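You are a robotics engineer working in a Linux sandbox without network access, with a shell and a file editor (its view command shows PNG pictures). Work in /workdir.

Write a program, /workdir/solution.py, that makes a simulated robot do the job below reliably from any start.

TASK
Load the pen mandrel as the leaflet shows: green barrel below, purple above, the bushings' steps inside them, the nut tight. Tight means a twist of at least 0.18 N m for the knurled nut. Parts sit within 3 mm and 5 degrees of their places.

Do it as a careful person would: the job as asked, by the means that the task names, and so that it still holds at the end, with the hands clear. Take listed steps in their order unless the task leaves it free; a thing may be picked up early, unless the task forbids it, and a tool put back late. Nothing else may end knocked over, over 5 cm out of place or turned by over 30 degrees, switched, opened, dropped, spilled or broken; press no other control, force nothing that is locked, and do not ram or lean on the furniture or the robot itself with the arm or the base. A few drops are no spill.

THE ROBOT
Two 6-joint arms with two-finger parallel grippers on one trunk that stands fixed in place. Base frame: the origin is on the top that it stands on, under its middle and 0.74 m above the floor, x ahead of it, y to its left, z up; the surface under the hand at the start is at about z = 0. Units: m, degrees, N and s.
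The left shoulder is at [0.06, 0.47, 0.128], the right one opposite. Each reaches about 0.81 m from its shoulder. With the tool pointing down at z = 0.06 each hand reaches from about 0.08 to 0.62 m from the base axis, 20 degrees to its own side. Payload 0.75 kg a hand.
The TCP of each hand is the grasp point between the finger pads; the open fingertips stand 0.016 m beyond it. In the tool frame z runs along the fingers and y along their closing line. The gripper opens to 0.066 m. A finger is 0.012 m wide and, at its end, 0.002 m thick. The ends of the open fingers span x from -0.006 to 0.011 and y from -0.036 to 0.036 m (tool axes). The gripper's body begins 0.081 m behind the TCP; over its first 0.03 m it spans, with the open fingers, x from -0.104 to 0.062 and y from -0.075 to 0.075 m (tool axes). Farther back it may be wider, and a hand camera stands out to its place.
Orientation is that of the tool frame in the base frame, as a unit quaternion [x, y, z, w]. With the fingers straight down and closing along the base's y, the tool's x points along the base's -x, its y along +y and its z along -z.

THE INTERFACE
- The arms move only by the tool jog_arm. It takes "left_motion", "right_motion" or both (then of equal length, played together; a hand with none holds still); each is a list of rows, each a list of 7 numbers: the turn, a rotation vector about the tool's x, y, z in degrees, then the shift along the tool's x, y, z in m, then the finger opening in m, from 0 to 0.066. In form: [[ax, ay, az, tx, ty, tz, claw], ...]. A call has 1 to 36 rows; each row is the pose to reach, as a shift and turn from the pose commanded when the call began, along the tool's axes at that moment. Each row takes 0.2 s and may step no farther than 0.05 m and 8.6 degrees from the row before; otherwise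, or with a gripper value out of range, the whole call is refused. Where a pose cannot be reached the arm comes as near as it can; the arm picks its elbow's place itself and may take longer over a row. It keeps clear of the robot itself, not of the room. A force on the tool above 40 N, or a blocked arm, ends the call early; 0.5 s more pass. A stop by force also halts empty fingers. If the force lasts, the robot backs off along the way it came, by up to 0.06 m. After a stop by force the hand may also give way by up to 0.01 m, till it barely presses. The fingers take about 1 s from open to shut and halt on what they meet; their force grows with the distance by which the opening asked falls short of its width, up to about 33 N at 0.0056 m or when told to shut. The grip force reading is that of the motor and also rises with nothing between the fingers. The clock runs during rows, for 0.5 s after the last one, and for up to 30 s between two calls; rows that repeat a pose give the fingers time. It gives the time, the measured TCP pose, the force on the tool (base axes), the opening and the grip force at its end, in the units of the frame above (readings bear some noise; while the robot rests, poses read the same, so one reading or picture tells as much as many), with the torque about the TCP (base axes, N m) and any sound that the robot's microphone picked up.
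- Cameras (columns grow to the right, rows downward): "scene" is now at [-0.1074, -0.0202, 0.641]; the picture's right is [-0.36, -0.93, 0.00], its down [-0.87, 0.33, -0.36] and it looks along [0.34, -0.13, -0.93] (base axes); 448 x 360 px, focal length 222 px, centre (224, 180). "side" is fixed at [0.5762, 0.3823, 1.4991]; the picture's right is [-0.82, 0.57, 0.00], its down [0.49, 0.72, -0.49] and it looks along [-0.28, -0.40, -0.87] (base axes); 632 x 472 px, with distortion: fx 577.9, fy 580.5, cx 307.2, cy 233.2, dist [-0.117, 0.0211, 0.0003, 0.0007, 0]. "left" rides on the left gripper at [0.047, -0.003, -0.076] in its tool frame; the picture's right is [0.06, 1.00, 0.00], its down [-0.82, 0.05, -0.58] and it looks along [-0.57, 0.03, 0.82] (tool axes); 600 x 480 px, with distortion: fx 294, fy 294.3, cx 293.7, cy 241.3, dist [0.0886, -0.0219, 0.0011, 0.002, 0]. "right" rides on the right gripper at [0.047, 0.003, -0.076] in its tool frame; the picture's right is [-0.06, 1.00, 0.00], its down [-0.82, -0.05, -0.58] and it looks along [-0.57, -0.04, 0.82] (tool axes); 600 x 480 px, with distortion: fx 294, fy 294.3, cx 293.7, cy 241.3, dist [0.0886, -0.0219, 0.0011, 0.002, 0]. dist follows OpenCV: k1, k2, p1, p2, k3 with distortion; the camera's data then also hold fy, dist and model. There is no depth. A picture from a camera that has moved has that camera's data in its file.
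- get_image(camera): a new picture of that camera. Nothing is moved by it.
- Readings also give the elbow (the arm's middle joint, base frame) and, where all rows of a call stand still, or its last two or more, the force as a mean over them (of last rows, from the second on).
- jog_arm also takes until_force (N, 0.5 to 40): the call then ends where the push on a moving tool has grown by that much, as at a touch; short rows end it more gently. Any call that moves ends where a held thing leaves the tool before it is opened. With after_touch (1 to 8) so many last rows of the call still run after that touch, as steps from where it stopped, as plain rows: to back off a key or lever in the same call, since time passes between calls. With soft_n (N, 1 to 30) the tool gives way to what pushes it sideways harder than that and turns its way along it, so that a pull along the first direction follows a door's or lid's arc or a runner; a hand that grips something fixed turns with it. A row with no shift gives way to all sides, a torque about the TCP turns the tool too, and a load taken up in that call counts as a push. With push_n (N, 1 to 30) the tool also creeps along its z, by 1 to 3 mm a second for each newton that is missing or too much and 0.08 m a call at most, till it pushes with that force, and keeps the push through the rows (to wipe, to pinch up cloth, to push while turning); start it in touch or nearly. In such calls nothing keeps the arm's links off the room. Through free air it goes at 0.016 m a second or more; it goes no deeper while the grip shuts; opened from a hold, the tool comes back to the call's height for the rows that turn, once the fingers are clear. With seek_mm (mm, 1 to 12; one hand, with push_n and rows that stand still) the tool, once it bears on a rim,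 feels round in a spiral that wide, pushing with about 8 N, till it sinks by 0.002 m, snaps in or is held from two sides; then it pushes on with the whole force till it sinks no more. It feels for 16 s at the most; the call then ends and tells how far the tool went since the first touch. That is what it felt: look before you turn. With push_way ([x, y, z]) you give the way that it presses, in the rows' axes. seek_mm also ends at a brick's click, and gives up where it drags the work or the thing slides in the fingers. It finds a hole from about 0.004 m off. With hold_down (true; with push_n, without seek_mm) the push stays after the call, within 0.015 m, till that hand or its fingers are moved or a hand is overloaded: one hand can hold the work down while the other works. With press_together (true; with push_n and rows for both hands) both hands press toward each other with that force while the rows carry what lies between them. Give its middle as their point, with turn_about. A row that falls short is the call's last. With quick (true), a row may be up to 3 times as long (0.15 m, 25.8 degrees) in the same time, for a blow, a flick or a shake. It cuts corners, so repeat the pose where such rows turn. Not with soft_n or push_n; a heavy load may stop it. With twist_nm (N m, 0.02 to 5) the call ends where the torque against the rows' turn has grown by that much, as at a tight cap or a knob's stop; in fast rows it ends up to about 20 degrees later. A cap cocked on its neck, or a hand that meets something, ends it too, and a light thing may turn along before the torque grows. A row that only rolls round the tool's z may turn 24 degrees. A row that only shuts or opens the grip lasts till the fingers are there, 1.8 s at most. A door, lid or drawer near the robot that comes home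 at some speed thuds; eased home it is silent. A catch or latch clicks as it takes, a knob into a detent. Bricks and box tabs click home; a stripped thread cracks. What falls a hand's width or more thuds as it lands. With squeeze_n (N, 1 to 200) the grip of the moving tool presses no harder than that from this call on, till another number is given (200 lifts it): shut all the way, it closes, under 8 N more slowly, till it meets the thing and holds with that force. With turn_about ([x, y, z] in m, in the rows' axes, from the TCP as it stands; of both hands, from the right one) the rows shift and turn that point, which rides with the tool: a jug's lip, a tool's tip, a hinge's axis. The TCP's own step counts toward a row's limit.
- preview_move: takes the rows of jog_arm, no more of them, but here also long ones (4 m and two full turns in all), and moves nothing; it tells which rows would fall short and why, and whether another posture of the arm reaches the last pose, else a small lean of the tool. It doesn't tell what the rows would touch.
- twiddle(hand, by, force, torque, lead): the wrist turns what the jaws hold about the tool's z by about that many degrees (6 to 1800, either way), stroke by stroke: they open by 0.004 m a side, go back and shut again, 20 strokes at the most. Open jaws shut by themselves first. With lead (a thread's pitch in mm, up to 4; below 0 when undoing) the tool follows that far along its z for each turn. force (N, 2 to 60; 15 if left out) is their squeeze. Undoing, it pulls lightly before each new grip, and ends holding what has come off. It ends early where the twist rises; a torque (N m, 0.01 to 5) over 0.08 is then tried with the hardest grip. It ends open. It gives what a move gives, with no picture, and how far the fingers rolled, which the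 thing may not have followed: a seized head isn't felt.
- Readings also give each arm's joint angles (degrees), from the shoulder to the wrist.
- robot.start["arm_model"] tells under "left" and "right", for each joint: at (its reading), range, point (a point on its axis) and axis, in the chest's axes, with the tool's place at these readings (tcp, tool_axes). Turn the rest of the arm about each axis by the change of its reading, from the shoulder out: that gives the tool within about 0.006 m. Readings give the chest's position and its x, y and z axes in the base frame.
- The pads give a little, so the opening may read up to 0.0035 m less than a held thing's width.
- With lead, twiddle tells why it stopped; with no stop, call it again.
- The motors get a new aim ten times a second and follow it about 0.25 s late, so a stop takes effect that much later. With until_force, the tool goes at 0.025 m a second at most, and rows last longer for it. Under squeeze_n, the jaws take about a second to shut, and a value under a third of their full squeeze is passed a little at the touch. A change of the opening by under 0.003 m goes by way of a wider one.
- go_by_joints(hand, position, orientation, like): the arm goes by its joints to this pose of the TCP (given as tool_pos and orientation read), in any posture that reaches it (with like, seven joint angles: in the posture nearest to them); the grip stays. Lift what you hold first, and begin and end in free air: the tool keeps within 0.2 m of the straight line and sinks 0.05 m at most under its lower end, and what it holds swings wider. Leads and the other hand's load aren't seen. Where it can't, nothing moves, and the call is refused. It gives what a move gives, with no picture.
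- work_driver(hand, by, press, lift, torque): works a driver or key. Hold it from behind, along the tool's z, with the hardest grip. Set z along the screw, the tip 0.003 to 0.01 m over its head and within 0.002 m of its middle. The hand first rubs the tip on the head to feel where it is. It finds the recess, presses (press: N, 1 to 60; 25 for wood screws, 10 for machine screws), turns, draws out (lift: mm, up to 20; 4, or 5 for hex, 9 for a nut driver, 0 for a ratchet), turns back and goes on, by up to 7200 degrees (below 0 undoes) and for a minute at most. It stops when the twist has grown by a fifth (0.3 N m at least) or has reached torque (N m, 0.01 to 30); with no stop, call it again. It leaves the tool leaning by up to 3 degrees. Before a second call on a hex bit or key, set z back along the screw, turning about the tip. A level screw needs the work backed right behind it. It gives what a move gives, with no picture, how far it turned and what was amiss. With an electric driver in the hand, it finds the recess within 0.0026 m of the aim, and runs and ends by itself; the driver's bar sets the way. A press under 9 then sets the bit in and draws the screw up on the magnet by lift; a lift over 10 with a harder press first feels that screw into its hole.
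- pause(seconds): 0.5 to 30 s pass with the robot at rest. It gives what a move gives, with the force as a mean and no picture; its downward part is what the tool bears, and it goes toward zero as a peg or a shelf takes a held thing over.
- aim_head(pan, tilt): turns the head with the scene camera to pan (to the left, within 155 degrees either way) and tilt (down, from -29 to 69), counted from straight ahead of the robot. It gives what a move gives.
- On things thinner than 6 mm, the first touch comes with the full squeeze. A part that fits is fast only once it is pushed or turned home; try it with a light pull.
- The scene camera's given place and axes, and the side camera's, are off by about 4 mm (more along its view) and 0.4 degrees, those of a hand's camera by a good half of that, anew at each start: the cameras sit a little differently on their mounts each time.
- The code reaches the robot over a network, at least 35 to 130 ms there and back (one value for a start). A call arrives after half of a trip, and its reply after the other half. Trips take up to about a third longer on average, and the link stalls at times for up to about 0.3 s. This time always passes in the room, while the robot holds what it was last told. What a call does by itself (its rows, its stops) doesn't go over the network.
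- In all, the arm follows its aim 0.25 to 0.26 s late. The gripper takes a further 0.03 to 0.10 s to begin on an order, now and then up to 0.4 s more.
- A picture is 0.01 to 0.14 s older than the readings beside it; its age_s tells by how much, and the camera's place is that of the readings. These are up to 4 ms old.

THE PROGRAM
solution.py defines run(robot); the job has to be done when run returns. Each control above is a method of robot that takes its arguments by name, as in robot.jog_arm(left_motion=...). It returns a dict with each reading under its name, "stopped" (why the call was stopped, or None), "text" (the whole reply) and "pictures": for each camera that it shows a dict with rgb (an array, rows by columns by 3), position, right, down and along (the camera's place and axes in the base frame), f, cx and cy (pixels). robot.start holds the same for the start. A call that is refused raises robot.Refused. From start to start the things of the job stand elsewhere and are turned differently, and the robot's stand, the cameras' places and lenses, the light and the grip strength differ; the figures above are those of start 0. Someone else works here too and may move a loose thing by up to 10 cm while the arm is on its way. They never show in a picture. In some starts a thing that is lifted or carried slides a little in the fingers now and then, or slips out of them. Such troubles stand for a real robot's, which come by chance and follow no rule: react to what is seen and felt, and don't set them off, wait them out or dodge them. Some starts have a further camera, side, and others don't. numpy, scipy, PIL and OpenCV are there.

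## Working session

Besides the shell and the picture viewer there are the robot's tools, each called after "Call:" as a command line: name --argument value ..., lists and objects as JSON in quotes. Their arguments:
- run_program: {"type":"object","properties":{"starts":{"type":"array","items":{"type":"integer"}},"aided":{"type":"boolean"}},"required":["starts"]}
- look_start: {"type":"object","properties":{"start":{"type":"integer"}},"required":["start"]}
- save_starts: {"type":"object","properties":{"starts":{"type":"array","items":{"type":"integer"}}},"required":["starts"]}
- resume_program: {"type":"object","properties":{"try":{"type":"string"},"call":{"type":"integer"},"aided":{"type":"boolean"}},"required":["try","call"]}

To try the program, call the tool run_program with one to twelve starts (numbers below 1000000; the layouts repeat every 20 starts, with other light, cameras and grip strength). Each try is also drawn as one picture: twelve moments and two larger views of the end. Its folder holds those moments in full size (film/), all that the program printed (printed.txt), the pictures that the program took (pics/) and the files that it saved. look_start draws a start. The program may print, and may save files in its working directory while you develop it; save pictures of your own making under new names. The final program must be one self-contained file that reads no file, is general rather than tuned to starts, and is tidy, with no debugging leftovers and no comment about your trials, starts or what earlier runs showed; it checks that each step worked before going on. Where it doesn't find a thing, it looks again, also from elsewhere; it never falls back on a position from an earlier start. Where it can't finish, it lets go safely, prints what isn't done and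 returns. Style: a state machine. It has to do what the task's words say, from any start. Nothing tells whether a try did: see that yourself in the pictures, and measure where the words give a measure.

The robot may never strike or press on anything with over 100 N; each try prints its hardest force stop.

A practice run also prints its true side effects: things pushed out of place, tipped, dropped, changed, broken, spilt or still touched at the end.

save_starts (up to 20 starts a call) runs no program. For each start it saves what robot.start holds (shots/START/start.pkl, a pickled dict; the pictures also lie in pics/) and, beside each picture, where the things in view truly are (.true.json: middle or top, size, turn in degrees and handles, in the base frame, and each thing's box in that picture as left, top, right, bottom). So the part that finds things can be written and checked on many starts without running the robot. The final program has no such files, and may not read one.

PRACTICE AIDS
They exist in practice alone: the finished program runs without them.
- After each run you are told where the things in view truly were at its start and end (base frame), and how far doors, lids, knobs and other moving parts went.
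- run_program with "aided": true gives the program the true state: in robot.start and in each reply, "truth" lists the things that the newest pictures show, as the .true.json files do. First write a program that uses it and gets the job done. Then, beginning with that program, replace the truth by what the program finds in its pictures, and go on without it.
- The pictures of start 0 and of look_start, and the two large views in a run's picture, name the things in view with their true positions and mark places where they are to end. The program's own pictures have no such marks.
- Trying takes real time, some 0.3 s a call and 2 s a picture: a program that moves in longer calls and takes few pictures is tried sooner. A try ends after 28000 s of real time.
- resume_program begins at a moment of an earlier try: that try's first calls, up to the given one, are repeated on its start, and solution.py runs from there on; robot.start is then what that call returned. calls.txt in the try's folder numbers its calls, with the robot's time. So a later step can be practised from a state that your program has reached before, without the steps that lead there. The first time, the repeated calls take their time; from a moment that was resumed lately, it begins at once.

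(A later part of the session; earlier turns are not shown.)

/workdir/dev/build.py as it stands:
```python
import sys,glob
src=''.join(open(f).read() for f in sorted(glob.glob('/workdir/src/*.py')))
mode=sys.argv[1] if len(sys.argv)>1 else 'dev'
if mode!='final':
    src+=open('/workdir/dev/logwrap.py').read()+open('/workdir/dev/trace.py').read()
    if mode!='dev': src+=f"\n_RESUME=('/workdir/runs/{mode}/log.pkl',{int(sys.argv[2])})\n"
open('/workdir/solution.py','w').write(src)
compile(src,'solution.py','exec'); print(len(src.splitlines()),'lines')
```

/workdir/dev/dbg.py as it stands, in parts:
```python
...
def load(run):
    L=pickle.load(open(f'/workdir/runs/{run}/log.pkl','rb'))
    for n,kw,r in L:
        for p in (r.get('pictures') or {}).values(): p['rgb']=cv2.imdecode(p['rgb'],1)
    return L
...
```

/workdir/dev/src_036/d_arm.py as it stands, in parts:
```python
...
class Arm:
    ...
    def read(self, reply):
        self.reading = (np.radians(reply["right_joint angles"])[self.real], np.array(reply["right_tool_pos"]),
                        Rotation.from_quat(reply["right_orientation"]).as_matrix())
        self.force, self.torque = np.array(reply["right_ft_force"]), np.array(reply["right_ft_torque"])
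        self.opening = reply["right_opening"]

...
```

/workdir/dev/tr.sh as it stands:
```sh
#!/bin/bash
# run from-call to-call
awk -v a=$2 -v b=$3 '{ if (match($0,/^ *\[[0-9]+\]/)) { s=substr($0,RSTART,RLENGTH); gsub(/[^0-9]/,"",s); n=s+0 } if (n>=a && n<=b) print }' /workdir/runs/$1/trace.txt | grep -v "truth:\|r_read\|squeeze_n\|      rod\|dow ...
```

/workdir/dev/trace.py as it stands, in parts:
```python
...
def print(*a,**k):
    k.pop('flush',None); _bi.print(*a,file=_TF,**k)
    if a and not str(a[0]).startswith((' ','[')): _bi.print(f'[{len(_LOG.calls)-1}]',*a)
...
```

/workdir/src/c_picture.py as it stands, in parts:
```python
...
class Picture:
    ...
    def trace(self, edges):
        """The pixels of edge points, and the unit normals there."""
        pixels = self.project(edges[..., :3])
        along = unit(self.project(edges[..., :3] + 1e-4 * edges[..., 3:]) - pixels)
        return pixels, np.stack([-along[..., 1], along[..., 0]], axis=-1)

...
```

```bash
cd /workdir/dev; ./tr.sh 038_start253 829 1150 150 | head -40; echo ....; ./tr.sh 038_start251 45 200 150 | head -20; echo ....;  tail -32 ../runs/038_start250/trace.txt | grep -v "truth\|r_read" | cut -c1-190; cat hb.py
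```

```text
   [829] {} p [ 0.2252 -0.4551  0.261 ] f [-3.8, 0.1, -4.0] tz 0.0 w 0.0318 ['heard: thud']
TEST drop knurled nut
[829] t=940.9 recover knurled nut
[829] t=940.9 get_clear knurled nut
[831] t=944.0 take_stock knurled nut
      rise knurled nut None
[833] t=948.5 search knurled nut
      bare 25 [-70, -60, -50, -40, -80, -30]
      fallen 0.98 [ 0.263 -0.459  0.02 ] -> [ 0.261 -0.458  0.021] tilt 0 yaw 0
      fallen 0.97 [ 0.261 -0.458  0.021] -> [ 0.263 -0.459  0.023] tilt 180 yaw -18
      true [([0.257, -0.461, 0.023], 180)]
[958] t=1056.2 choose knurled nut
[958] t=1056.2 approach knurled nut
      gap 28.7      hold swing -60 lean -32 edge -0.5 
      locate_fallen 0.72 by [ 0.4 -0.7  0. ]
[965] t=1077.7 line_up knurled nut
      gap 29.2      hold swing -60 lean -32 edge -0.5 
[969] t=1077.7 pick_up knurled nut
      settle True [-0.1  0.2  0.2 -0.6 -0.6  0.1]
      locate_fallen 0.72 by [0. 0. 0.]
      settle True [-0.3 -0.1 -0.2  0.4  0.6 -1.4]
[976] t=1087.8 carry knurled nut
[976] t=1087.8 lay_out knurled nut
[977] t=1087.8 put_down knurled nut
      settle True [ 0.3  0.  -0.2 -0.5 -0.7 -1.7]
   [983] {'until_force': 15} p [ 0.1728 -0.782   0.0286] f [-1.5, 3.6, 12.1] tz 0.09 w 0.0258 
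      fallen 0.38 [ 0.176 -0.783  0.016] -> [ 0.156 -0.769  0.012] tilt 90 yaw 170
      true [([0.147, -0.766, 0.009], 0)]
[1010] t=1125.8 choose knurled nut
no knurled nut is to be had
[1010] t=1125.8 recover knurled nut
[1010] t=1125.8 get_clear knurled nut
[1012] t=1144.0 take_stock knurled nut
      rise knurled nut None
[1015] t=1155.3 search knurled nut
      bare 25 [-50, -40, -30, -60, -80, -70]
      fallen 1.00 [ 0.156 -0.77   0.008] -> [ 0.155 -0.767  0.01 ] tilt 0 yaw 0
      fallen 0.84 [ 0.155 -0.767  0.01 ] -> [ 0.155 -0.768  0.009] tilt 0 yaw 0
      true [([0.147, -0.766, 0.009], 0)]
[1141] t=1274.8 choose knurled nut
....
   [45] {} p [ 0.1753 -0.3309  0.2056] f [0.1, 1.0, -4.2] tz -0.03 w 0.0224 ['heard: thud']
TEST drop black spacer
[45] t=70.8 recover black spacer
[45] t=70.8 get_clear black spacer
[47] t=74.8 take_stock black spacer
      rise black spacer None
[49] t=79.2 search black spacer
      bare 25 [-40, -50, -70, -80, -60, -30]
      fallen 0.87 [ 0.168 -0.118  0.03 ] -> [ 0.169 -0.118  0.024] tilt 0 yaw 0
      fallen 0.82 [ 0.169 -0.118  0.024] -> [ 0.169 -0.117  0.024] tilt 0 yaw 0
      true [([0.165, -0.12, 0.024], 0), ([0.159, -0.29, 0.025], 90)]
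      fallen 0.63 [ 0.164 -0.289  0.022] -> [ 0.162 -0.289  0.024] tilt 90 yaw 110
      fallen 0.68 [ 0.162 -0.289  0.024] -> [ 0.163 -0.288  0.025] tilt 90 yaw 105
      true [([0.165, -0.12, 0.024], 0), ([0.159, -0.29, 0.025], 90)]
[196] t=233.4 choose black spacer
[196] t=233.4 approach black spacer
      gap -11.0      NO HOLD swing 90 lean 40 edge -0.5 LIES 135
what was taken for the black spacer is out of reach
[196] t=233.4 choose black spacer
[196] t=233.4 approach black spacer
....
      rise green barrel 0.5
[643] t=758.3 choose double bushing
[643] t=758.3 approach double bushing
      gap 35.8      hold swing 0 lean 0 edge 0.0 
      locate double bushing 0.71 by [-0.1  0.3  0.1]
      locate upper end bushing 0.65 by [-0.9  0.7 -0.4]
      locate lower end bushing 0.60 by [-0.7 -0.6  0.4]
      locate black spacer 0.57 by [-0.6 -2.6 -0. ]
[646] t=765.3 line_up double bushing
      gap 36.1      hold swing 0 lean 0 edge 0.0 
[647] t=765.3 pick_up double bushing
      settle True [ 0.1  0.2 -0.6  1.5  1.3 -0.5]
      locate double bushing 0.60 by [-0.1 -0.2  0.1]
      settle True [-0.   0.2  0.1 -0.8  0.3  0.2]
   [657] {'squeeze_n': 200} p [0.159  0.007  0.0457] f [1.0, 6.5, 0.6] tz 0.04 w 0.0145 
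[658] t=779.8 carry double bushing
      held 0.68 foot by [-0.7 -0.3 -0.5] axis [-0.4 -0. ] -> [-0.2  0.1]
      rod [ 0.1 -0.1 -0.  -0.3  0.1 -0.9] agr 0.83
[660] t=784.0 thread double bushing
      settle True [0.1 0.1 0.2 0.8 1.7 2.3]
   [667] {'until_force': 18} p [ 0.1964 -0.2268  0.2657] f [-2.4, -4.7, -2.9] tz 0.01 w 0.0148 ["stopped in row 2 (right hand): the force on the tool changed by as much as was asked; the com
   [668] {'until_force': 18} p [ 0.196  -0.2269  0.2657] f [-0.7, -0.1, -0.8] tz 0.0 w 0.0148 ["stopped in row 2 (right hand): the force on the tool changed by as much as was asked; the comm
      down_to 0.2300 left 6.8
[668] t=794.9 feel_in double bushing
   [669] {'push_n': 8, 'seek_mm': 4} p [ 0.1915 -0.2229  0.2434] f [-2.2, -0.7, 1.5] tz 0.04 w 0.0143 ['the right tool went since the first touch: [-0.0034, 0.0056, -0.0152]', 'stopped in ro
the double bushing does not find the rod's tip
[669] t=805.6 recover double bushing
[669] t=805.6 get_clear double bushing
[670] t=809.5 carry double bushing
from reach import *
import re,collections
cases=[]
for m in re.finditer(r'(\w\w\w) \[([^\]]*)\] t(\d+)',open('/tmp/land.txt').read()):
    p=np.array(eval(m.group(2))); n={'bla':0 if p[1]<-.2 else 6,'end':1 if p[1]<-.2 else 5,'gre':2,'dou':3,'pur':4,'knu':7}[m.group(1)]
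    cases.append((n,p,int(m.group(3))))
cases+=[(0,np.array([.253,-.311,.023]),90),(0,np.array([.179,-.311,.023]),90),(2,np.array([.313,-.349,.01]),90)]
G=np.random.default_rng(0)
for s,sc,far,parts,d in sets(which=[211]):
    j=offjob(d,sc); A=j.arm; A.in_reach=lambda *ps: reach(A,ps[-1]) and reach(A,ps[-3])
    C=collections.Counter(); t0=time.time()
    for n,p,tilt in cases:
        kind=ORDER[n]; out=[]
        for yaw in (np.arange(0,360,72)+G.integers(72) if tilt%180 else [0]):
            stage(j,n); so=tilted(kind,p+(sc.foot-[.2,-.23,0])*[1,1,0],yaw,tilt)
            if kind.reversible and so.axis[2]<-.1: so=so.reversed()
            pts=[so.foot+so.axis*h for h in np.linspace(.004,kind.body.length-.004,5)]
            if any(apart(q,o.likeliest.foot)<kind.body.radius+o.likeliest.body.radius for o in j.loose for q in pts) or any(apart(q,sc.foot)<.06+kind.body.radius*.8 for q in pts) or len({sc.ground(q)>0 for q in pts})>1: continue
            j.part=Sighting({kind:.7},{kind:so}); j.loose.append(j.part); j.misses=[]
            if j.choose_hold():
                ax=j.as_held(j.grasp()).axis; how='T' if j.can_thread(ax) else 'L%d'%j.laying(ax)[0]
                out.append(f'{how}({j.hold[0]},{j.hold[1]} g{j.clearance(j.grasp(),j.part)*1e3:.0f})')
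            else: how='X'; out.append(f'XXXX{yaw}')
            C[how]+=1 if tilt%180 else 5
        if 'X' in ''.join(out) or len(sys.argv)>1: print(n,p,tilt,*out)
    print(C,time.time()-t0)
```

```bash
cd /workdir/dev; python - <<'E'
import pickle
L=pickle.load(open('/workdir/runs/038_start249/log.pkl','rb'))
for i in range(624,633):
    n,kw,r=L[i]; print(i,n,{k:(v if k!='right_motion' else (len(v),round(v[-1][6],4))) for k,v in kw.items()},r.get('time'),r.get('right_tool_pos'),r.get('right_opening'),r.get('right_grasp_force'),r.get('right_ft_force'),r.get('stopped'),[(t['centre'],t['tilt']) for t in r.get('truth') or [] if 'double' in t['name']])
print(L[629][2]['text'][:700])
E
tail -22 ../runs/038_start250/trace.txt | grep "truth" | cut -c1-330; ls ../runs/038_start250/ov* | tail -4; python hb.py | cut -c1-150
```

```text
624 jog_arm {'right_motion': (1, 0.045)} 694.7 [0.1567, 0.0146, 0.0418] 0.0448 0.0 [-1.8, -9.6, -0.3] None [([0.165, 0.0, 0.03], 0)]
625 jog_arm {'right_motion': (1, 0.045)} 695.7 [0.156, 0.0125, 0.0396] 0.0448 0.1 [3.4, 12.6, -1.6] None [([0.165, 0.0, 0.03], 0)]
626 jog_arm {'right_motion': (1, 0.045)} 696.7 [0.1556, 0.0126, 0.04] 0.0448 0.0 [1.0, 1.7, -3.4] None [([0.165, 0.0, 0.03], 0)]
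627 jog_arm {'right_motion': (1, 0.045)} 697.6 [0.1583, 0.0163, 0.0443] 0.0448 0.1 [-0.5, -3.1, -3.8] None [([0.165, 0.0, 0.03], 0)]
628 jog_arm {'right_motion': (1, 0.045)} 698.8 [0.1566, 0.014, 0.0397] 0.0448 0.1 [0.3, 0.2, 1.9] None [([0.165, 0.0, 0.03], 0)]
629 jog_arm {'right_motion': (3, 0.0), 'squeeze_n': 200} 700.7 [0.1558, 0.0126, 0.0379] 0.0314 33.1 [1.6, 4.2, 4.2] None [([0.165, 0.0, 0.03], 0)]
630 jog_arm {'right_motion': (3, 0.0434)} 702.2 [0.1552, 0.0116, 0.0367] 0.0439 0.1 [-0.9, -1.4, 1.2] None [([0.165, 0.0, 0.03], 0)]
631 jog_arm {'right_motion': (15, 0.0434)} 706.1 [0.1371, -0.0681, 0.2896] 0.0439 0.1 [-0.4, 0.8, -5.1] None [([0.165, 0.0, 0.03], 0)]
632 jog_arm {'right_motion': (3, 0.045)} 707.4 [0.1369, -0.0684, 0.2922] 0.0448 0.1 [-0.9, -2.0, -5.4] None [([0.165, 0.0, 0.03], 0)]
time: 700.7
left_tool_pos: [0.3958, 0.4696, 0.203]
left_orientation: [-0.001, 1.0, 0.001, -0.009]
left_ft_force: [0.2, 0.4, 0.3]
left_mean force: [-0.1, 0.16, -0.02]
left_ft_torque: [0.02, 0.0, 0.0]
left_opening: 0.0661
left_grasp_force: 0.3
left_joint angles: [0.1, -3.5, 0.0, 99.0, -0.1, 85.7, 0.2]
left_elbow: [0.1014, 0.4707, 0.4336]
right_tool_pos: [0.1558, 0.0126, 0.0379]
right_orientation: [-0.645, 0.764, 0.02, 0.009]
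right_ft_force: [1.6, 4.2, 4.2]
right_mean force: [1.43, 2.73, 2.62]
right_ft_torque: [-0.27, -0.02, 0.55]
right_opening: 0.0314
right_grasp_force: 33.1
right_joint angles: [78.3, 31.5, 0.0, 81.1, 1.2, 65.3, -2.5]
right_elbow: [0.1014, -0.2666, 0.3541]
right joints allow a
      truth: [ 0.2  -0.23] yaw -90.0 end bushing [0.0, 1.0] z[0.07, 0.091] t0; green pen barrel [0.0, 1.0] z[0.084, 0.138] t0; double bushing [0.0, -4.0] z[0.275, 0.304] t1; black spacer [0.0, 0.0] z[0.05, 0.07] t0
../runs/038_start250/ov040_loc.jpg
../runs/038_start250/ov041_loc.jpg
../runs/038_start250/ov042_held.jpg
../runs/038_start250/ov043_rod.jpg
0 [ 0.161 -0.342  0.028] 34 L0(0,14 g2) T(0,-16 g1) L0(-180,-16 g13) XXXX235 L0(-180,-16 g2)
1 [ 0.319 -0.273  0.008] 90 L90(0,27 g1) L90(-90,27 g-1) L90(-180,27 g5) L90(-90,-16 g8) XXXX346
4 [ 0.333 -0.079  0.01 ] 90 T(-180,-32 g6) XXXX72 XXXX144 XXXX216 XXXX288
0 [ 0.319 -0.286  0.009] 90 L90(-180,-16 g12) XXXX74 XXXX146 L90(-180,27 g0) L90(90,27 g5)
Counter({'L90': 168, 'T': 110, 'L0': 21, 'L180': 10, 'X': 8}) 39.55933618545532
```

```bash
cd /workdir/runs/038_start250; python - <<'E'
import cv2,numpy as np
a,b=[cv2.imread(f) for f in('ov042_held.jpg','ov043_rod.jpg')]; print(a.shape,b.shape)
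b=cv2.resize(b,(a.shape[0]*b.shape[1]//b.shape[0],a.shape[0]))
cv2.imwrite('/tmp/m.jpg',np.hstack([a,b]))
E
grep -E "^\[[0-9]+\] t=.* (thread|feel_in)|until_force|down_to|   rod|   held" trace.txt | cut -c1-110 | head -50; head -20 trace.txt | cut -c1-200; cd ..; for d in 027_* 035_* 036_* 037_* 038_*; do awk -v d=$d '/^\[[0-9]+\] t=/{ if($3=="feel_in" && (last=="thread"||last=="start_nut")) print d,$0; last=$3; if($3=="thread"||$3=="start_nut")n++ }' $d/trace.txt; done; cat 027_*/trace.txt 03[5678]_*/trace.txt | grep -cE "t=.* (thread|start_nut)"
```

```text
(440, 440, 3) (440, 440, 3)
      rod [ 0.1 -0.1 -0.  -0.4 -0.5  0.4] agr 0.81
   [216] {'until_force': 15} p [ 0.2252 -0.7542  0.022 ] f [-0.4, -1.5, 3.6] tz 0.03 w 0.0199 
   [265] {'until_force': 15} p [ 0.3471 -0.6355  0.0256] f [-1.3, 0.5, 8.7] tz 0.04 w 0.0173 
      held 0.71 foot by [-0.2 -0.3  0. ] axis [-0.3 -0. ] -> [0.7 0.1]
      rod [-0.1 -0.   0.   0.4 -0.  -0.9] agr 0.83
[302] t=397.8 thread black spacer
   [305] {'until_force': 18} p [ 0.1996 -0.2233  0.2519] f [2.2, 5.9, 3.1] tz -0.06 w 0.0174 
      down_to 0.2300 left 0.5
   [306] {'until_force': 18} p [ 0.1999 -0.2222  0.2398] f [3.2, 4.1, 3.7] tz 0.0 w 0.0174 
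      down_to 0.2190 left -0.6
   [307] {'until_force': 18} p [ 0.1996 -0.2226  0.1952] f [0.7, 0.8, 3.5] tz 0.01 w 0.0173 
      down_to 0.1725 left 1.2
   [313] {'until_force': 18} p [ 0.1973 -0.2272  0.1171] f [-4.2, -3.2, 6.4] tz -0.01 w 0.0171 
      down_to 0.0974 left -1.9
      rod [ 0.1 -0.1 -0.  -0.7 -0.5  0.1] agr 0.74
      held 0.79 foot by [ 1.  -0.3  0.1] axis [16.1 -0. ] -> [16.  -0.1]
      rod [-0.2 -0.  -0.   0.1  0.5 -0.7] agr 0.86
[449] t=464.0 thread lower end bushing
   [455] {'until_force': 18} p [ 0.2014 -0.2185  0.2488] f [4.7, 7.3, 3.0] tz 0.03 w 0.0145 
      down_to 0.2300 left -0.7
   [456] {'until_force': 18} p [ 0.2018 -0.2183  0.2386] f [2.6, 4.6, 1.9] tz -0.01 w 0.0145 
      down_to 0.2190 left 0.2
   [457] {'until_force': 18} p [ 0.2021 -0.2187  0.195 ] f [2.4, 2.6, 4.1] tz 0.03 w 0.0144 
      down_to 0.1735 left 2.1
   [463] {'until_force': 18} p [ 0.1978 -0.2259  0.1173] f [-0.3, 1.2, 4.3] tz -0.01 w 0.0143 
      down_to 0.0963 left -1.7
      rod [ 0.2 -0.2  0.  -0.8 -0.6  0.1] agr 0.79
      rod [-0.3  0.2  0.   0.3  1.1  0.7] agr 0.77
      held 0.70 foot by [-0.6 -0.3 -0.1] axis [0.4 0. ] -> [1.  0.1]
      rod [ 0.1 -0.2 -0.  -0.2 -0.2 -0.8] agr 0.84
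[622] t=724.7 thread green barrel
   [628] {'until_force': 18} p [ 0.1985 -0.2245  0.2647] f [3.6, 5.9, 3.4] tz -0.03 w 0.0191 
      down_to 0.2300 left -0.9
   [629] {'until_force': 18} p [ 0.1987 -0.2245  0.2558] f [3.2, 5.4, 4.3] tz 0.02 w 0.0191 
      down_to 0.2190 left 1.2
   [630] {'until_force': 18} p [ 0.1987 -0.2252  0.1945] f [-0.1, 0.6, 2.6] tz -0.02 w 0.0191 
      down_to 0.1583 left 0.6
   [636] {'until_force': 18} p [ 0.1982 -0.2306  0.1297] f [-0.4, 0.0, 3.5] tz -0.03 w 0.019 
      down_to 0.0950 left 0.1
   [639] {'until_force': 18} p [ 0.1949 -0.2285  0.1192] f [0.8, -0.2, 1.2] tz 0.04 w 0.019 
      down_to 0.0850 left -0.4
      rod [-0.   0.   0.  -0.2 -0.2  0.1] agr 0.73
      held 0.68 foot by [-0.7 -0.3 -0.5] axis [-0.4 -0. ] -> [-0.2  0.1]
      rod [ 0.1 -0.1 -0.  -0.3  0.1 -0.9] agr 0.83
[660] t=784.0 thread double bushing
   [667] {'until_force': 18} p [ 0.1964 -0.2268  0.2657] f [-2.4, -4.7, -2.9] tz 0.01 w 0.0148 ["stopped in ro
   [668] {'until_force': 18} p [ 0.196  -0.2269  0.2657] f [-0.7, -0.1, -0.8] tz 0.0 w 0.0148 ["stopped in row
      down_to 0.2300 left 6.8
[668] t=794.9 feel_in double bushing
[0] t=None find_mandrel black spacer
[1] t=None survey black spacer
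      cal [0.9] [-0.6 -0.8  4.   1.4  0.2]
      cal [0.89 0.9 ] [-0.6 -0.6  4.5  0.9 -3.9]
      cal [0.91 0.9  0.91] [-1.  -0.3  4.   0.7  0.2]
      cal [0.9  0.91 0.92 0.84] [-0.4 -0.8  3.3  0.4  0.9]
      cal [0.89 0.92 0.94 0.84 0.77] [-0.5 -1.5  3.2  0.6  0.9]
      cal [0.89 0.92 0.93 0.82 0.74 0.89] [-0.5 -1.1  3.3  0.3  0.9]
      cal [0.89 0.91 0.93 0.82 0.76 0.88 0.83] [-0.4 -1.   3.3  0.3  0.9]
      cal [0.89 0.92 0.92 0.81 0.75 0.87 0.81 0.67] [-0.6 -0.9  3.3  0.3  1. ]
      scene Scene(board=array([ 0.1983, -0.2255,  0.016 ]), yaw=np.float64(91.0826920469), foot=array([ 0.1982, -0.2255,  0.016 ]), leaflet=(np.float64(0.13400000000000004), 8), loaded=0)
       [ 0.236  -0.3652  0.041 ]  {'green barrel': 0.77}
       [ 0.1647 -0.3364  0.024 ]  {'black spacer': 0.76, 'upper end bushing': 0.48, 'lower end bushing': 0.48, 'double bushing': 0.43}
       [ 0.2028 -0.4565  0.023 ]  {'knurled nut': 0.75}
       [ 0.1609 -0.1163  0.024 ]  {'black spacer': 0.75, 'lower end bushing': 0.43, 'upper end bushing': 0.42, 'double bushing': 0.4}
       [ 0.166  -0.3965  0.0245]  {'lower end bushing': 0.73, 'upper end bushing': 0.63, 'double bushing': 0.59, 'black spacer': 0.42}
       [ 0.2309 -0.0843  0.036 ]  {'purple barrel': 0.69, 'knurled nut': 0.14}
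       [ 0.1596 -0.0559  0.0265]  {'upper end bushing': 0.67, 'double bushing': 0.57, 'lower end bushing': 0.49, 'black spacer': 0.46}
       [0.1586 0.0045 0.03  ]  {'double bushing': 0.54, 'upper end bushing': 0.52, 'lower end bushing': 0.45, 'black spacer': 0.4}
[32] t=46.2 choose black spacer
027_start121 [282] t=293.4 feel_in double bushing
027_start123 [331] t=379.0 feel_in upper end bushing
027_start125 [65] t=126.8 feel_in black spacer
027_start125 [498] t=511.1 feel_in knurled nut
027_start126 [338] t=439.4 feel_in knurled nut
027_start127 [282] t=293.0 feel_in double bushing
027_start129 [356] t=383.9 feel_in upper end bushing
027_start129 [445] t=484.2 feel_in knurled nut
035_start231 [573] t=541.4 feel_in double bushing
035_start231 [789] t=793.6 feel_in purple barrel
035_start232 [391] t=342.1 feel_in lower end bushing
035_start232 [398] t=360.5 feel_in lower end bushing
035_start232 [405] t=380.3 feel_in lower end bushing
035_start232 [631] t=619.0 feel_in double bushing
035_start232 [876] t=954.7 feel_in upper end bushing
035_start234 [398] t=364.3 feel_in lower end bushing
035_start235 [446] t=365.2 feel_in lower end bushing
035_start235 [971] t=1064.3 feel_in upper end bushing
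036_start144 [218] t=135.7 feel_in lower end bushing
036_start147 [406] t=363.6 feel_in knurled nut
036_start154 [377] t=304.0 feel_in upper end bushing
036_start155 [208] t=133.8 feel_in lower end bushing
036_start155 [367] t=367.2 feel_in black spacer
037_start240 [281] t=208.5 feel_in double bushing
037_start241 [554] t=549.6 feel_in knurled nut
037_start244 [315] t=258.0 feel_in double bushing
037_start244 [555] t=550.3 feel_in upper end bushing
038_start246 [725] t=935.5 feel_in double bushing
038_start248 [414] t=379.2 feel_in double bushing
038_start248 [790] t=1025.4 feel_in upper end bushing
038_start250 [668] t=794.9 feel_in double bushing
038_start253 [48] t=68.9 feel_in black spacer
309
```

View /tmp/m.jpg

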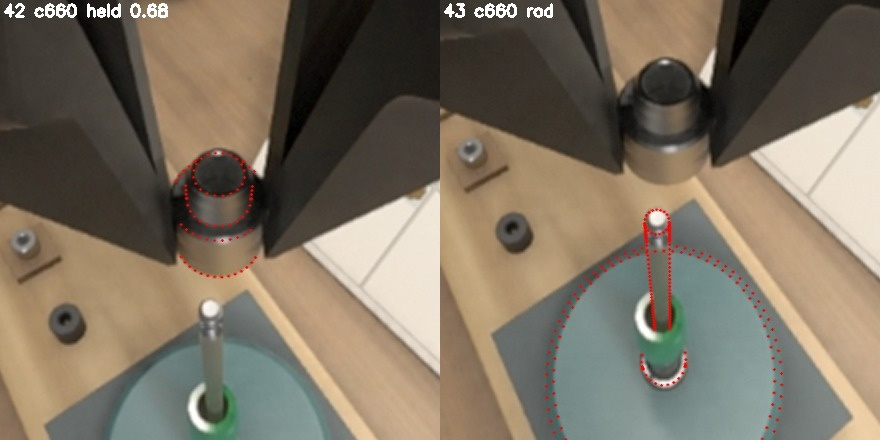

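```bash
cd /workdir/runs; grep -n "settle" ../dev/trace.py | cut -c1-250; python - <<'E'
import glob,re,numpy as np
R=[]
for f in glob.glob('027_*/trace.txt')+glob.glob('03[5678]_*/trace.txt'):
    for m in re.finditer(r'^\[(\d+)\] t=\S+ (?:thread|start_nut) (.*)\n\s+settle \w+ \[(.*)\]\n\s+\[(\d+)\](?:.*\n)+?\s+down_to \S+ left (\S+)',open(f).read(),re.M):
        v=np.array(m[3].split(),float); R.append((f[:12],m[2],int(m[4])-int(m[1])-2,np.linalg.norm(v[3:5]),v[5],float(m[5])))
n=np.array([r[2] for r in R]); lat=np.array([r[3] for r in R]); miss=np.array([r[5]>(2.7 if 'nut' in r[1] else 3.5) for r in R])
for k in range(7): print(k,(n==k).sum(),miss[n==k].sum())
for a,b in((0,.4),(.4,.7),(.7,1.2),(1.2,9)): w=(lat>=a)&(lat<b); print(a,b,w.sum(),miss[w].sum())
print([(r[1][:3],round(r[3],1),r[5]) for r,m in zip(R,miss) if m])
E
```

```text
53:_wrap(Arm,'settle',lambda r,arm,pose,**k: print('      settle',r<.003,(twist(*arm.pose,*pose)*([57.3]*3+[1e3]*3)).round(1)))
0 7 0
1 28 2
2 61 6
3 50 5
4 51 2
5 112 16
6 0 0
0 0.4 125 7
0.4 0.7 120 11
0.7 1.2 38 9
1.2 9 26 4
[('upp', np.float64(0.4), 4.8), ('knu', np.float64(0.8), 2.9), ('knu', np.float64(0.8), 2.9), ('bla', np.float64(0.7), 9.0), ('knu', np.float64(1.3), 2.8), ('upp', np.float64(0.3), 6.1), ('dou', np.float64(1.4), 5.9), ('dou', np.float64(0.5), 10.2), ('knu', np.float64(0.4), 3.8), ('upp', np.float64(0.5), 5.8), ('dou', np.float64(0.7), 6.7), ('upp', np.float64(0.5), 7.0), ('dou', np.float64(0.8), 8.4), ('upp', np.float64(0.4), 7.1), ('low', np.float64(0.1), 7.0), ('low', np.float64(0.4), 6.9), ('low', np.float64(0.3), 7.0), ('dou', np.float64(0.5), 6.3), ('upp', np.float64(0.5), 6.7), ('dou', np.float64(1.9), 6.8), ('bla', np.float64(0.4), 4.4), ('low', np.float64(0.9), 6.8), ('upp', np.float64(0.7), 8.4), ('dou',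 np.float64(0.3), 7.2), ('pur', np.float64(0.6), 7.0), ('dou', np.float64(0.6), 6.7), ('low', np.float64(0.5), 6.5), ('dou', np.float64(1.6), 8.3), ('low', np.float64(0.5), 5.8), ('bla', np.float64(1.1), 5.7), ('low', np.float64(0.8), 6.9)]
```

```bash
cd /workdir/dev; cp -r ../src src_039; python build.py final; md5sum ../solution.py; tail -12 ../solution.py; sed -n 40,242p ../solution.py
```

```text
1861 lines
617f480fc183f3710c2e33759392b8eb  ../solution.py
        self.get_clear()
        return self.report


def run(robot):
    job = Job(robot)
    state = job.find_mandrel
    while state:
        try:
            state = state()
        except (Trouble, robot.Refused) as trouble:
            state = job.after(trouble)
def heading(yaw):
    return np.array([np.cos(np.radians(yaw)), np.sin(np.radians(yaw)), 0.0])


def bearing(v):
    return float(np.degrees(np.arctan2(v[1], v[0])))


def angle(a, b):
    return float(np.degrees(np.arccos(np.clip(unit(a) @ unit(b), -1, 1))))


def apart(a, b):
    """The level distance between two points."""
    return float(np.linalg.norm((a - b)[:2]))


def at_height(p, z):
    return np.array([p[0], p[1], z])


def tool_axes(yaw, lean=0.0):
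    """The tool pointing down with its camera looking toward yaw; lean swings the fingers that way."""
    return Rotation.from_euler("ZY", [yaw, 180 - lean], degrees=True).as_matrix()


def upright_lean(axis):
    """The tool's lean at which an axis, given in the tool's frame, points up."""
    return np.degrees(np.arctan2(-axis[0], -axis[2]))


def line(a, b, count):
    """Points along an edge, each row with the edge's direction: [x, y, z, dx, dy, dz]."""
    a, b = np.asarray(a, float), np.asarray(b, float)
    share = (np.arange(count)[:, None] + 0.5) / count
    return np.hstack([a + (b - a) * share, np.tile(unit(b - a), (count, 1))])


def slab_edges(middle, yaw, length, width, bottom, top, eye, pitch):
    """The edges of a flat box that can be seen from eye."""
    along, across = heading(yaw) * length / 2, heading(yaw + 90) * width / 2
    edges = []
    for out, half in ((along, across), (across, -along), (-along, -across), (-across, along)):
        faces_eye = (eye - middle - out) @ out > 0
        heights = [top] if not faces_eye else [bottom] if top - bottom < 4 * MM else [bottom, top]
        for z in heights:
            mid = at_height(middle, z) + out
            edges.append(line(mid - half, mid + half, int(2 * np.linalg.norm(half) / pitch)))
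    return np.vstack(edges)


def twist(position, axes, to_position, to_axes):
    """The turn and the shift that lead from one pose to another."""
    return np.concatenate([rotvec(to_axes @ axes.T), to_position - position])


def twisted(position, axes, by):
    return position + by[3:], turn(by[:3]) @ axes


def raised(pose, by):
    return pose[0] + by * UP, pose[1]


def moved(edges, by, centre):
    """Edge rows after a twist about centre; several twists give as many copies."""
    by = np.asarray(by)
    back = np.swapaxes(turn(by[..., :3]), -1, -2)
    return np.concatenate([(edges[:, :3] - centre) @ back + centre + by[..., None, 3:], edges[:, 3:] @ back], axis=-1)


def shifted(edges, by):
    """Edge rows after a level shift or one in space; several shifts give as many copies."""
    by = np.asarray(by)
    return edges + np.concatenate([by, np.zeros((*by.shape[:-1], 6 - by.shape[-1]))], axis=-1)[..., None, :]


def grid(reach, pitch):
    ticks = pitch * np.arange(-round(reach / pitch), round(reach / pitch) + 1)
    return np.stack(np.meshgrid(ticks, ticks), axis=-1).reshape(-1, 2)


def best_of(trials):
    """Of tuples that begin with a merit, the one with the highest."""
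    return max(trials, key=lambda trial: trial[0])


def tamed(misfit, scale):
    """Residuals whose squares grow only slowly beyond scale, so that stray matches count little."""
    return np.sign(misfit) * scale * np.sqrt(np.log1p((misfit / scale) ** 2))


def climb(score, spread, widths, count=500):
    """The offsets, within about spread, that score best: found by sampling ever more narrowly."""
    draw = np.random.default_rng(0).multivariate_normal
    middle, scatter = np.zeros(len(spread)), np.eye(len(spread))
    for width in widths:
        trials = draw(middle, scatter, count)
        merit = score(trials * spread, width) * np.exp(-0.01 * (trials ** 2).sum(axis=1))
        best = trials[np.argsort(-merit)[:count // 12]]
        middle, scatter = best[:count // 24].mean(axis=0), 1.3 * np.cov(best.T) + 0.0004 * np.eye(len(spread))
    return middle * spread


class Body:
    """A turned shape, given in mm: outline (radius, height) from foot to top, sharp rims, and bore."""

    def __init__(self, outline, rims, bore=0.0, pitch=1.5):
        self.radii, self.heights = np.array(outline, float).T * MM
        self.rims = np.array(rims, float).reshape(-1, 2) * MM
        self.bore, self.pitch = bore * MM, pitch * MM
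        self.length, self.radius = self.heights[-1], self.radii.max()
        self.belly = self.heights[self.radii > self.radius - 0.1 * MM].mean()

    def hides(self, points, foot, axis, eye):
        """Which of the points lie behind this body."""
        steps = np.geomspace(0.7 * MM, 0.22, 48)[:, None, None]
        steps = np.minimum(steps, np.linalg.norm(eye - points, axis=1)[:, None])
        probes = points + steps * unit(eye - points) - foot
        height = probes @ axis
        radius = np.linalg.norm(probes - height[..., None] * axis, axis=-1)
        skin = 0.15 * MM
        inside = ((height > skin) & (height < self.length - skin) & (radius > self.bore)
                  & (radius < np.interp(height, self.heights, self.radii) - skin))
        return inside.any(axis=0)

    def edges(self, foot, axis, eye):
        """The silhouette and the rims that can be seen from eye."""
        eye_height = (eye - foot) @ axis
        near = eye - foot - eye_height * axis
        distance, near = np.linalg.norm(near) + 1e-9, unit(near)
        side = np.cross(axis, near)
        edges = []
        for r0, r1, h0, h1 in zip(self.radii, self.radii[1:], self.heights, self.heights[1:]):
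            count = int((h1 - h0) / self.pitch)
            if not count:
                continue
            slope = (r1 - r0) / (h1 - h0)
            h = h0 + (h1 - h0) * (np.arange(count)[:, None] + 0.5) / count
            r = r0 + slope * (h - h0)
            cos = (r + slope * (eye_height - h)) / distance
            for sign in (-1, 1):
                out = cos * near + sign * np.sqrt(np.maximum(1 - cos ** 2, 0)) * side
                rows = np.hstack([foot + r * out + h * axis, unit(axis + slope * out)])
                edges.append(rows[np.abs(cos[:, 0]) < 0.97])
        for r, h in self.rims:
            count = max(12, int(2 * np.pi * r / self.pitch))
            a = 2 * np.pi * (np.arange(count)[:, None] + 0.5) / count
            out = np.cos(a) * near + np.sin(a) * side
            edges.append(np.hstack([foot + r * out + h * axis, np.cross(axis, out)]))
        edges = np.vstack(edges)
        return edges[~self.hides(edges[:, :3], foot, axis, eye)]


@dataclass
class Solid:
    """A body at a place."""
    body: Body
    foot: np.ndarray
    axis: np.ndarray = field(default_factory=UP.copy)

    @property
    def middle(self):
        return self.foot + self.axis * self.body.length / 2

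    @property
    def top(self):
        return self.foot + self.axis * self.body.length

    @property
    def lowest(self):
        return self.foot[2] + (self.body.heights * self.axis[2] - self.body.radii * np.hypot(*self.axis[:2])).min()

    @property
    def upright(self):
        return self.axis[2] > 0.98

    @property
    def lies(self):
        """Whether it is on its side or leans on something."""
        return abs(self.axis[2]) < 0.98

    def reversed(self):
        return Solid(self.body, self.top, -self.axis)

    def edges(self, eye, others=()):
        return unhidden(self.body.edges(self.foot, self.axis, eye), eye, others)

    def moved(self, by, centre):
        row = moved(np.concatenate([self.foot, self.axis])[None], by, centre)[0]
        return Solid(self.body, row[:3], row[3:])

    def into(self, position, axes):
        return Solid(self.body, (self.foot - position) @ axes, self.axis @ axes)

    def out_of(self, position, axes):
        return Solid(self.body, position + axes @ self.foot, axes @ self.axis)


def unhidden(edges, eye, solids):
    for solid in solids:
        edges = edges[~solid.body.hides(edges[:, :3], solid.foot, solid.axis, eye)]
    return edges
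```

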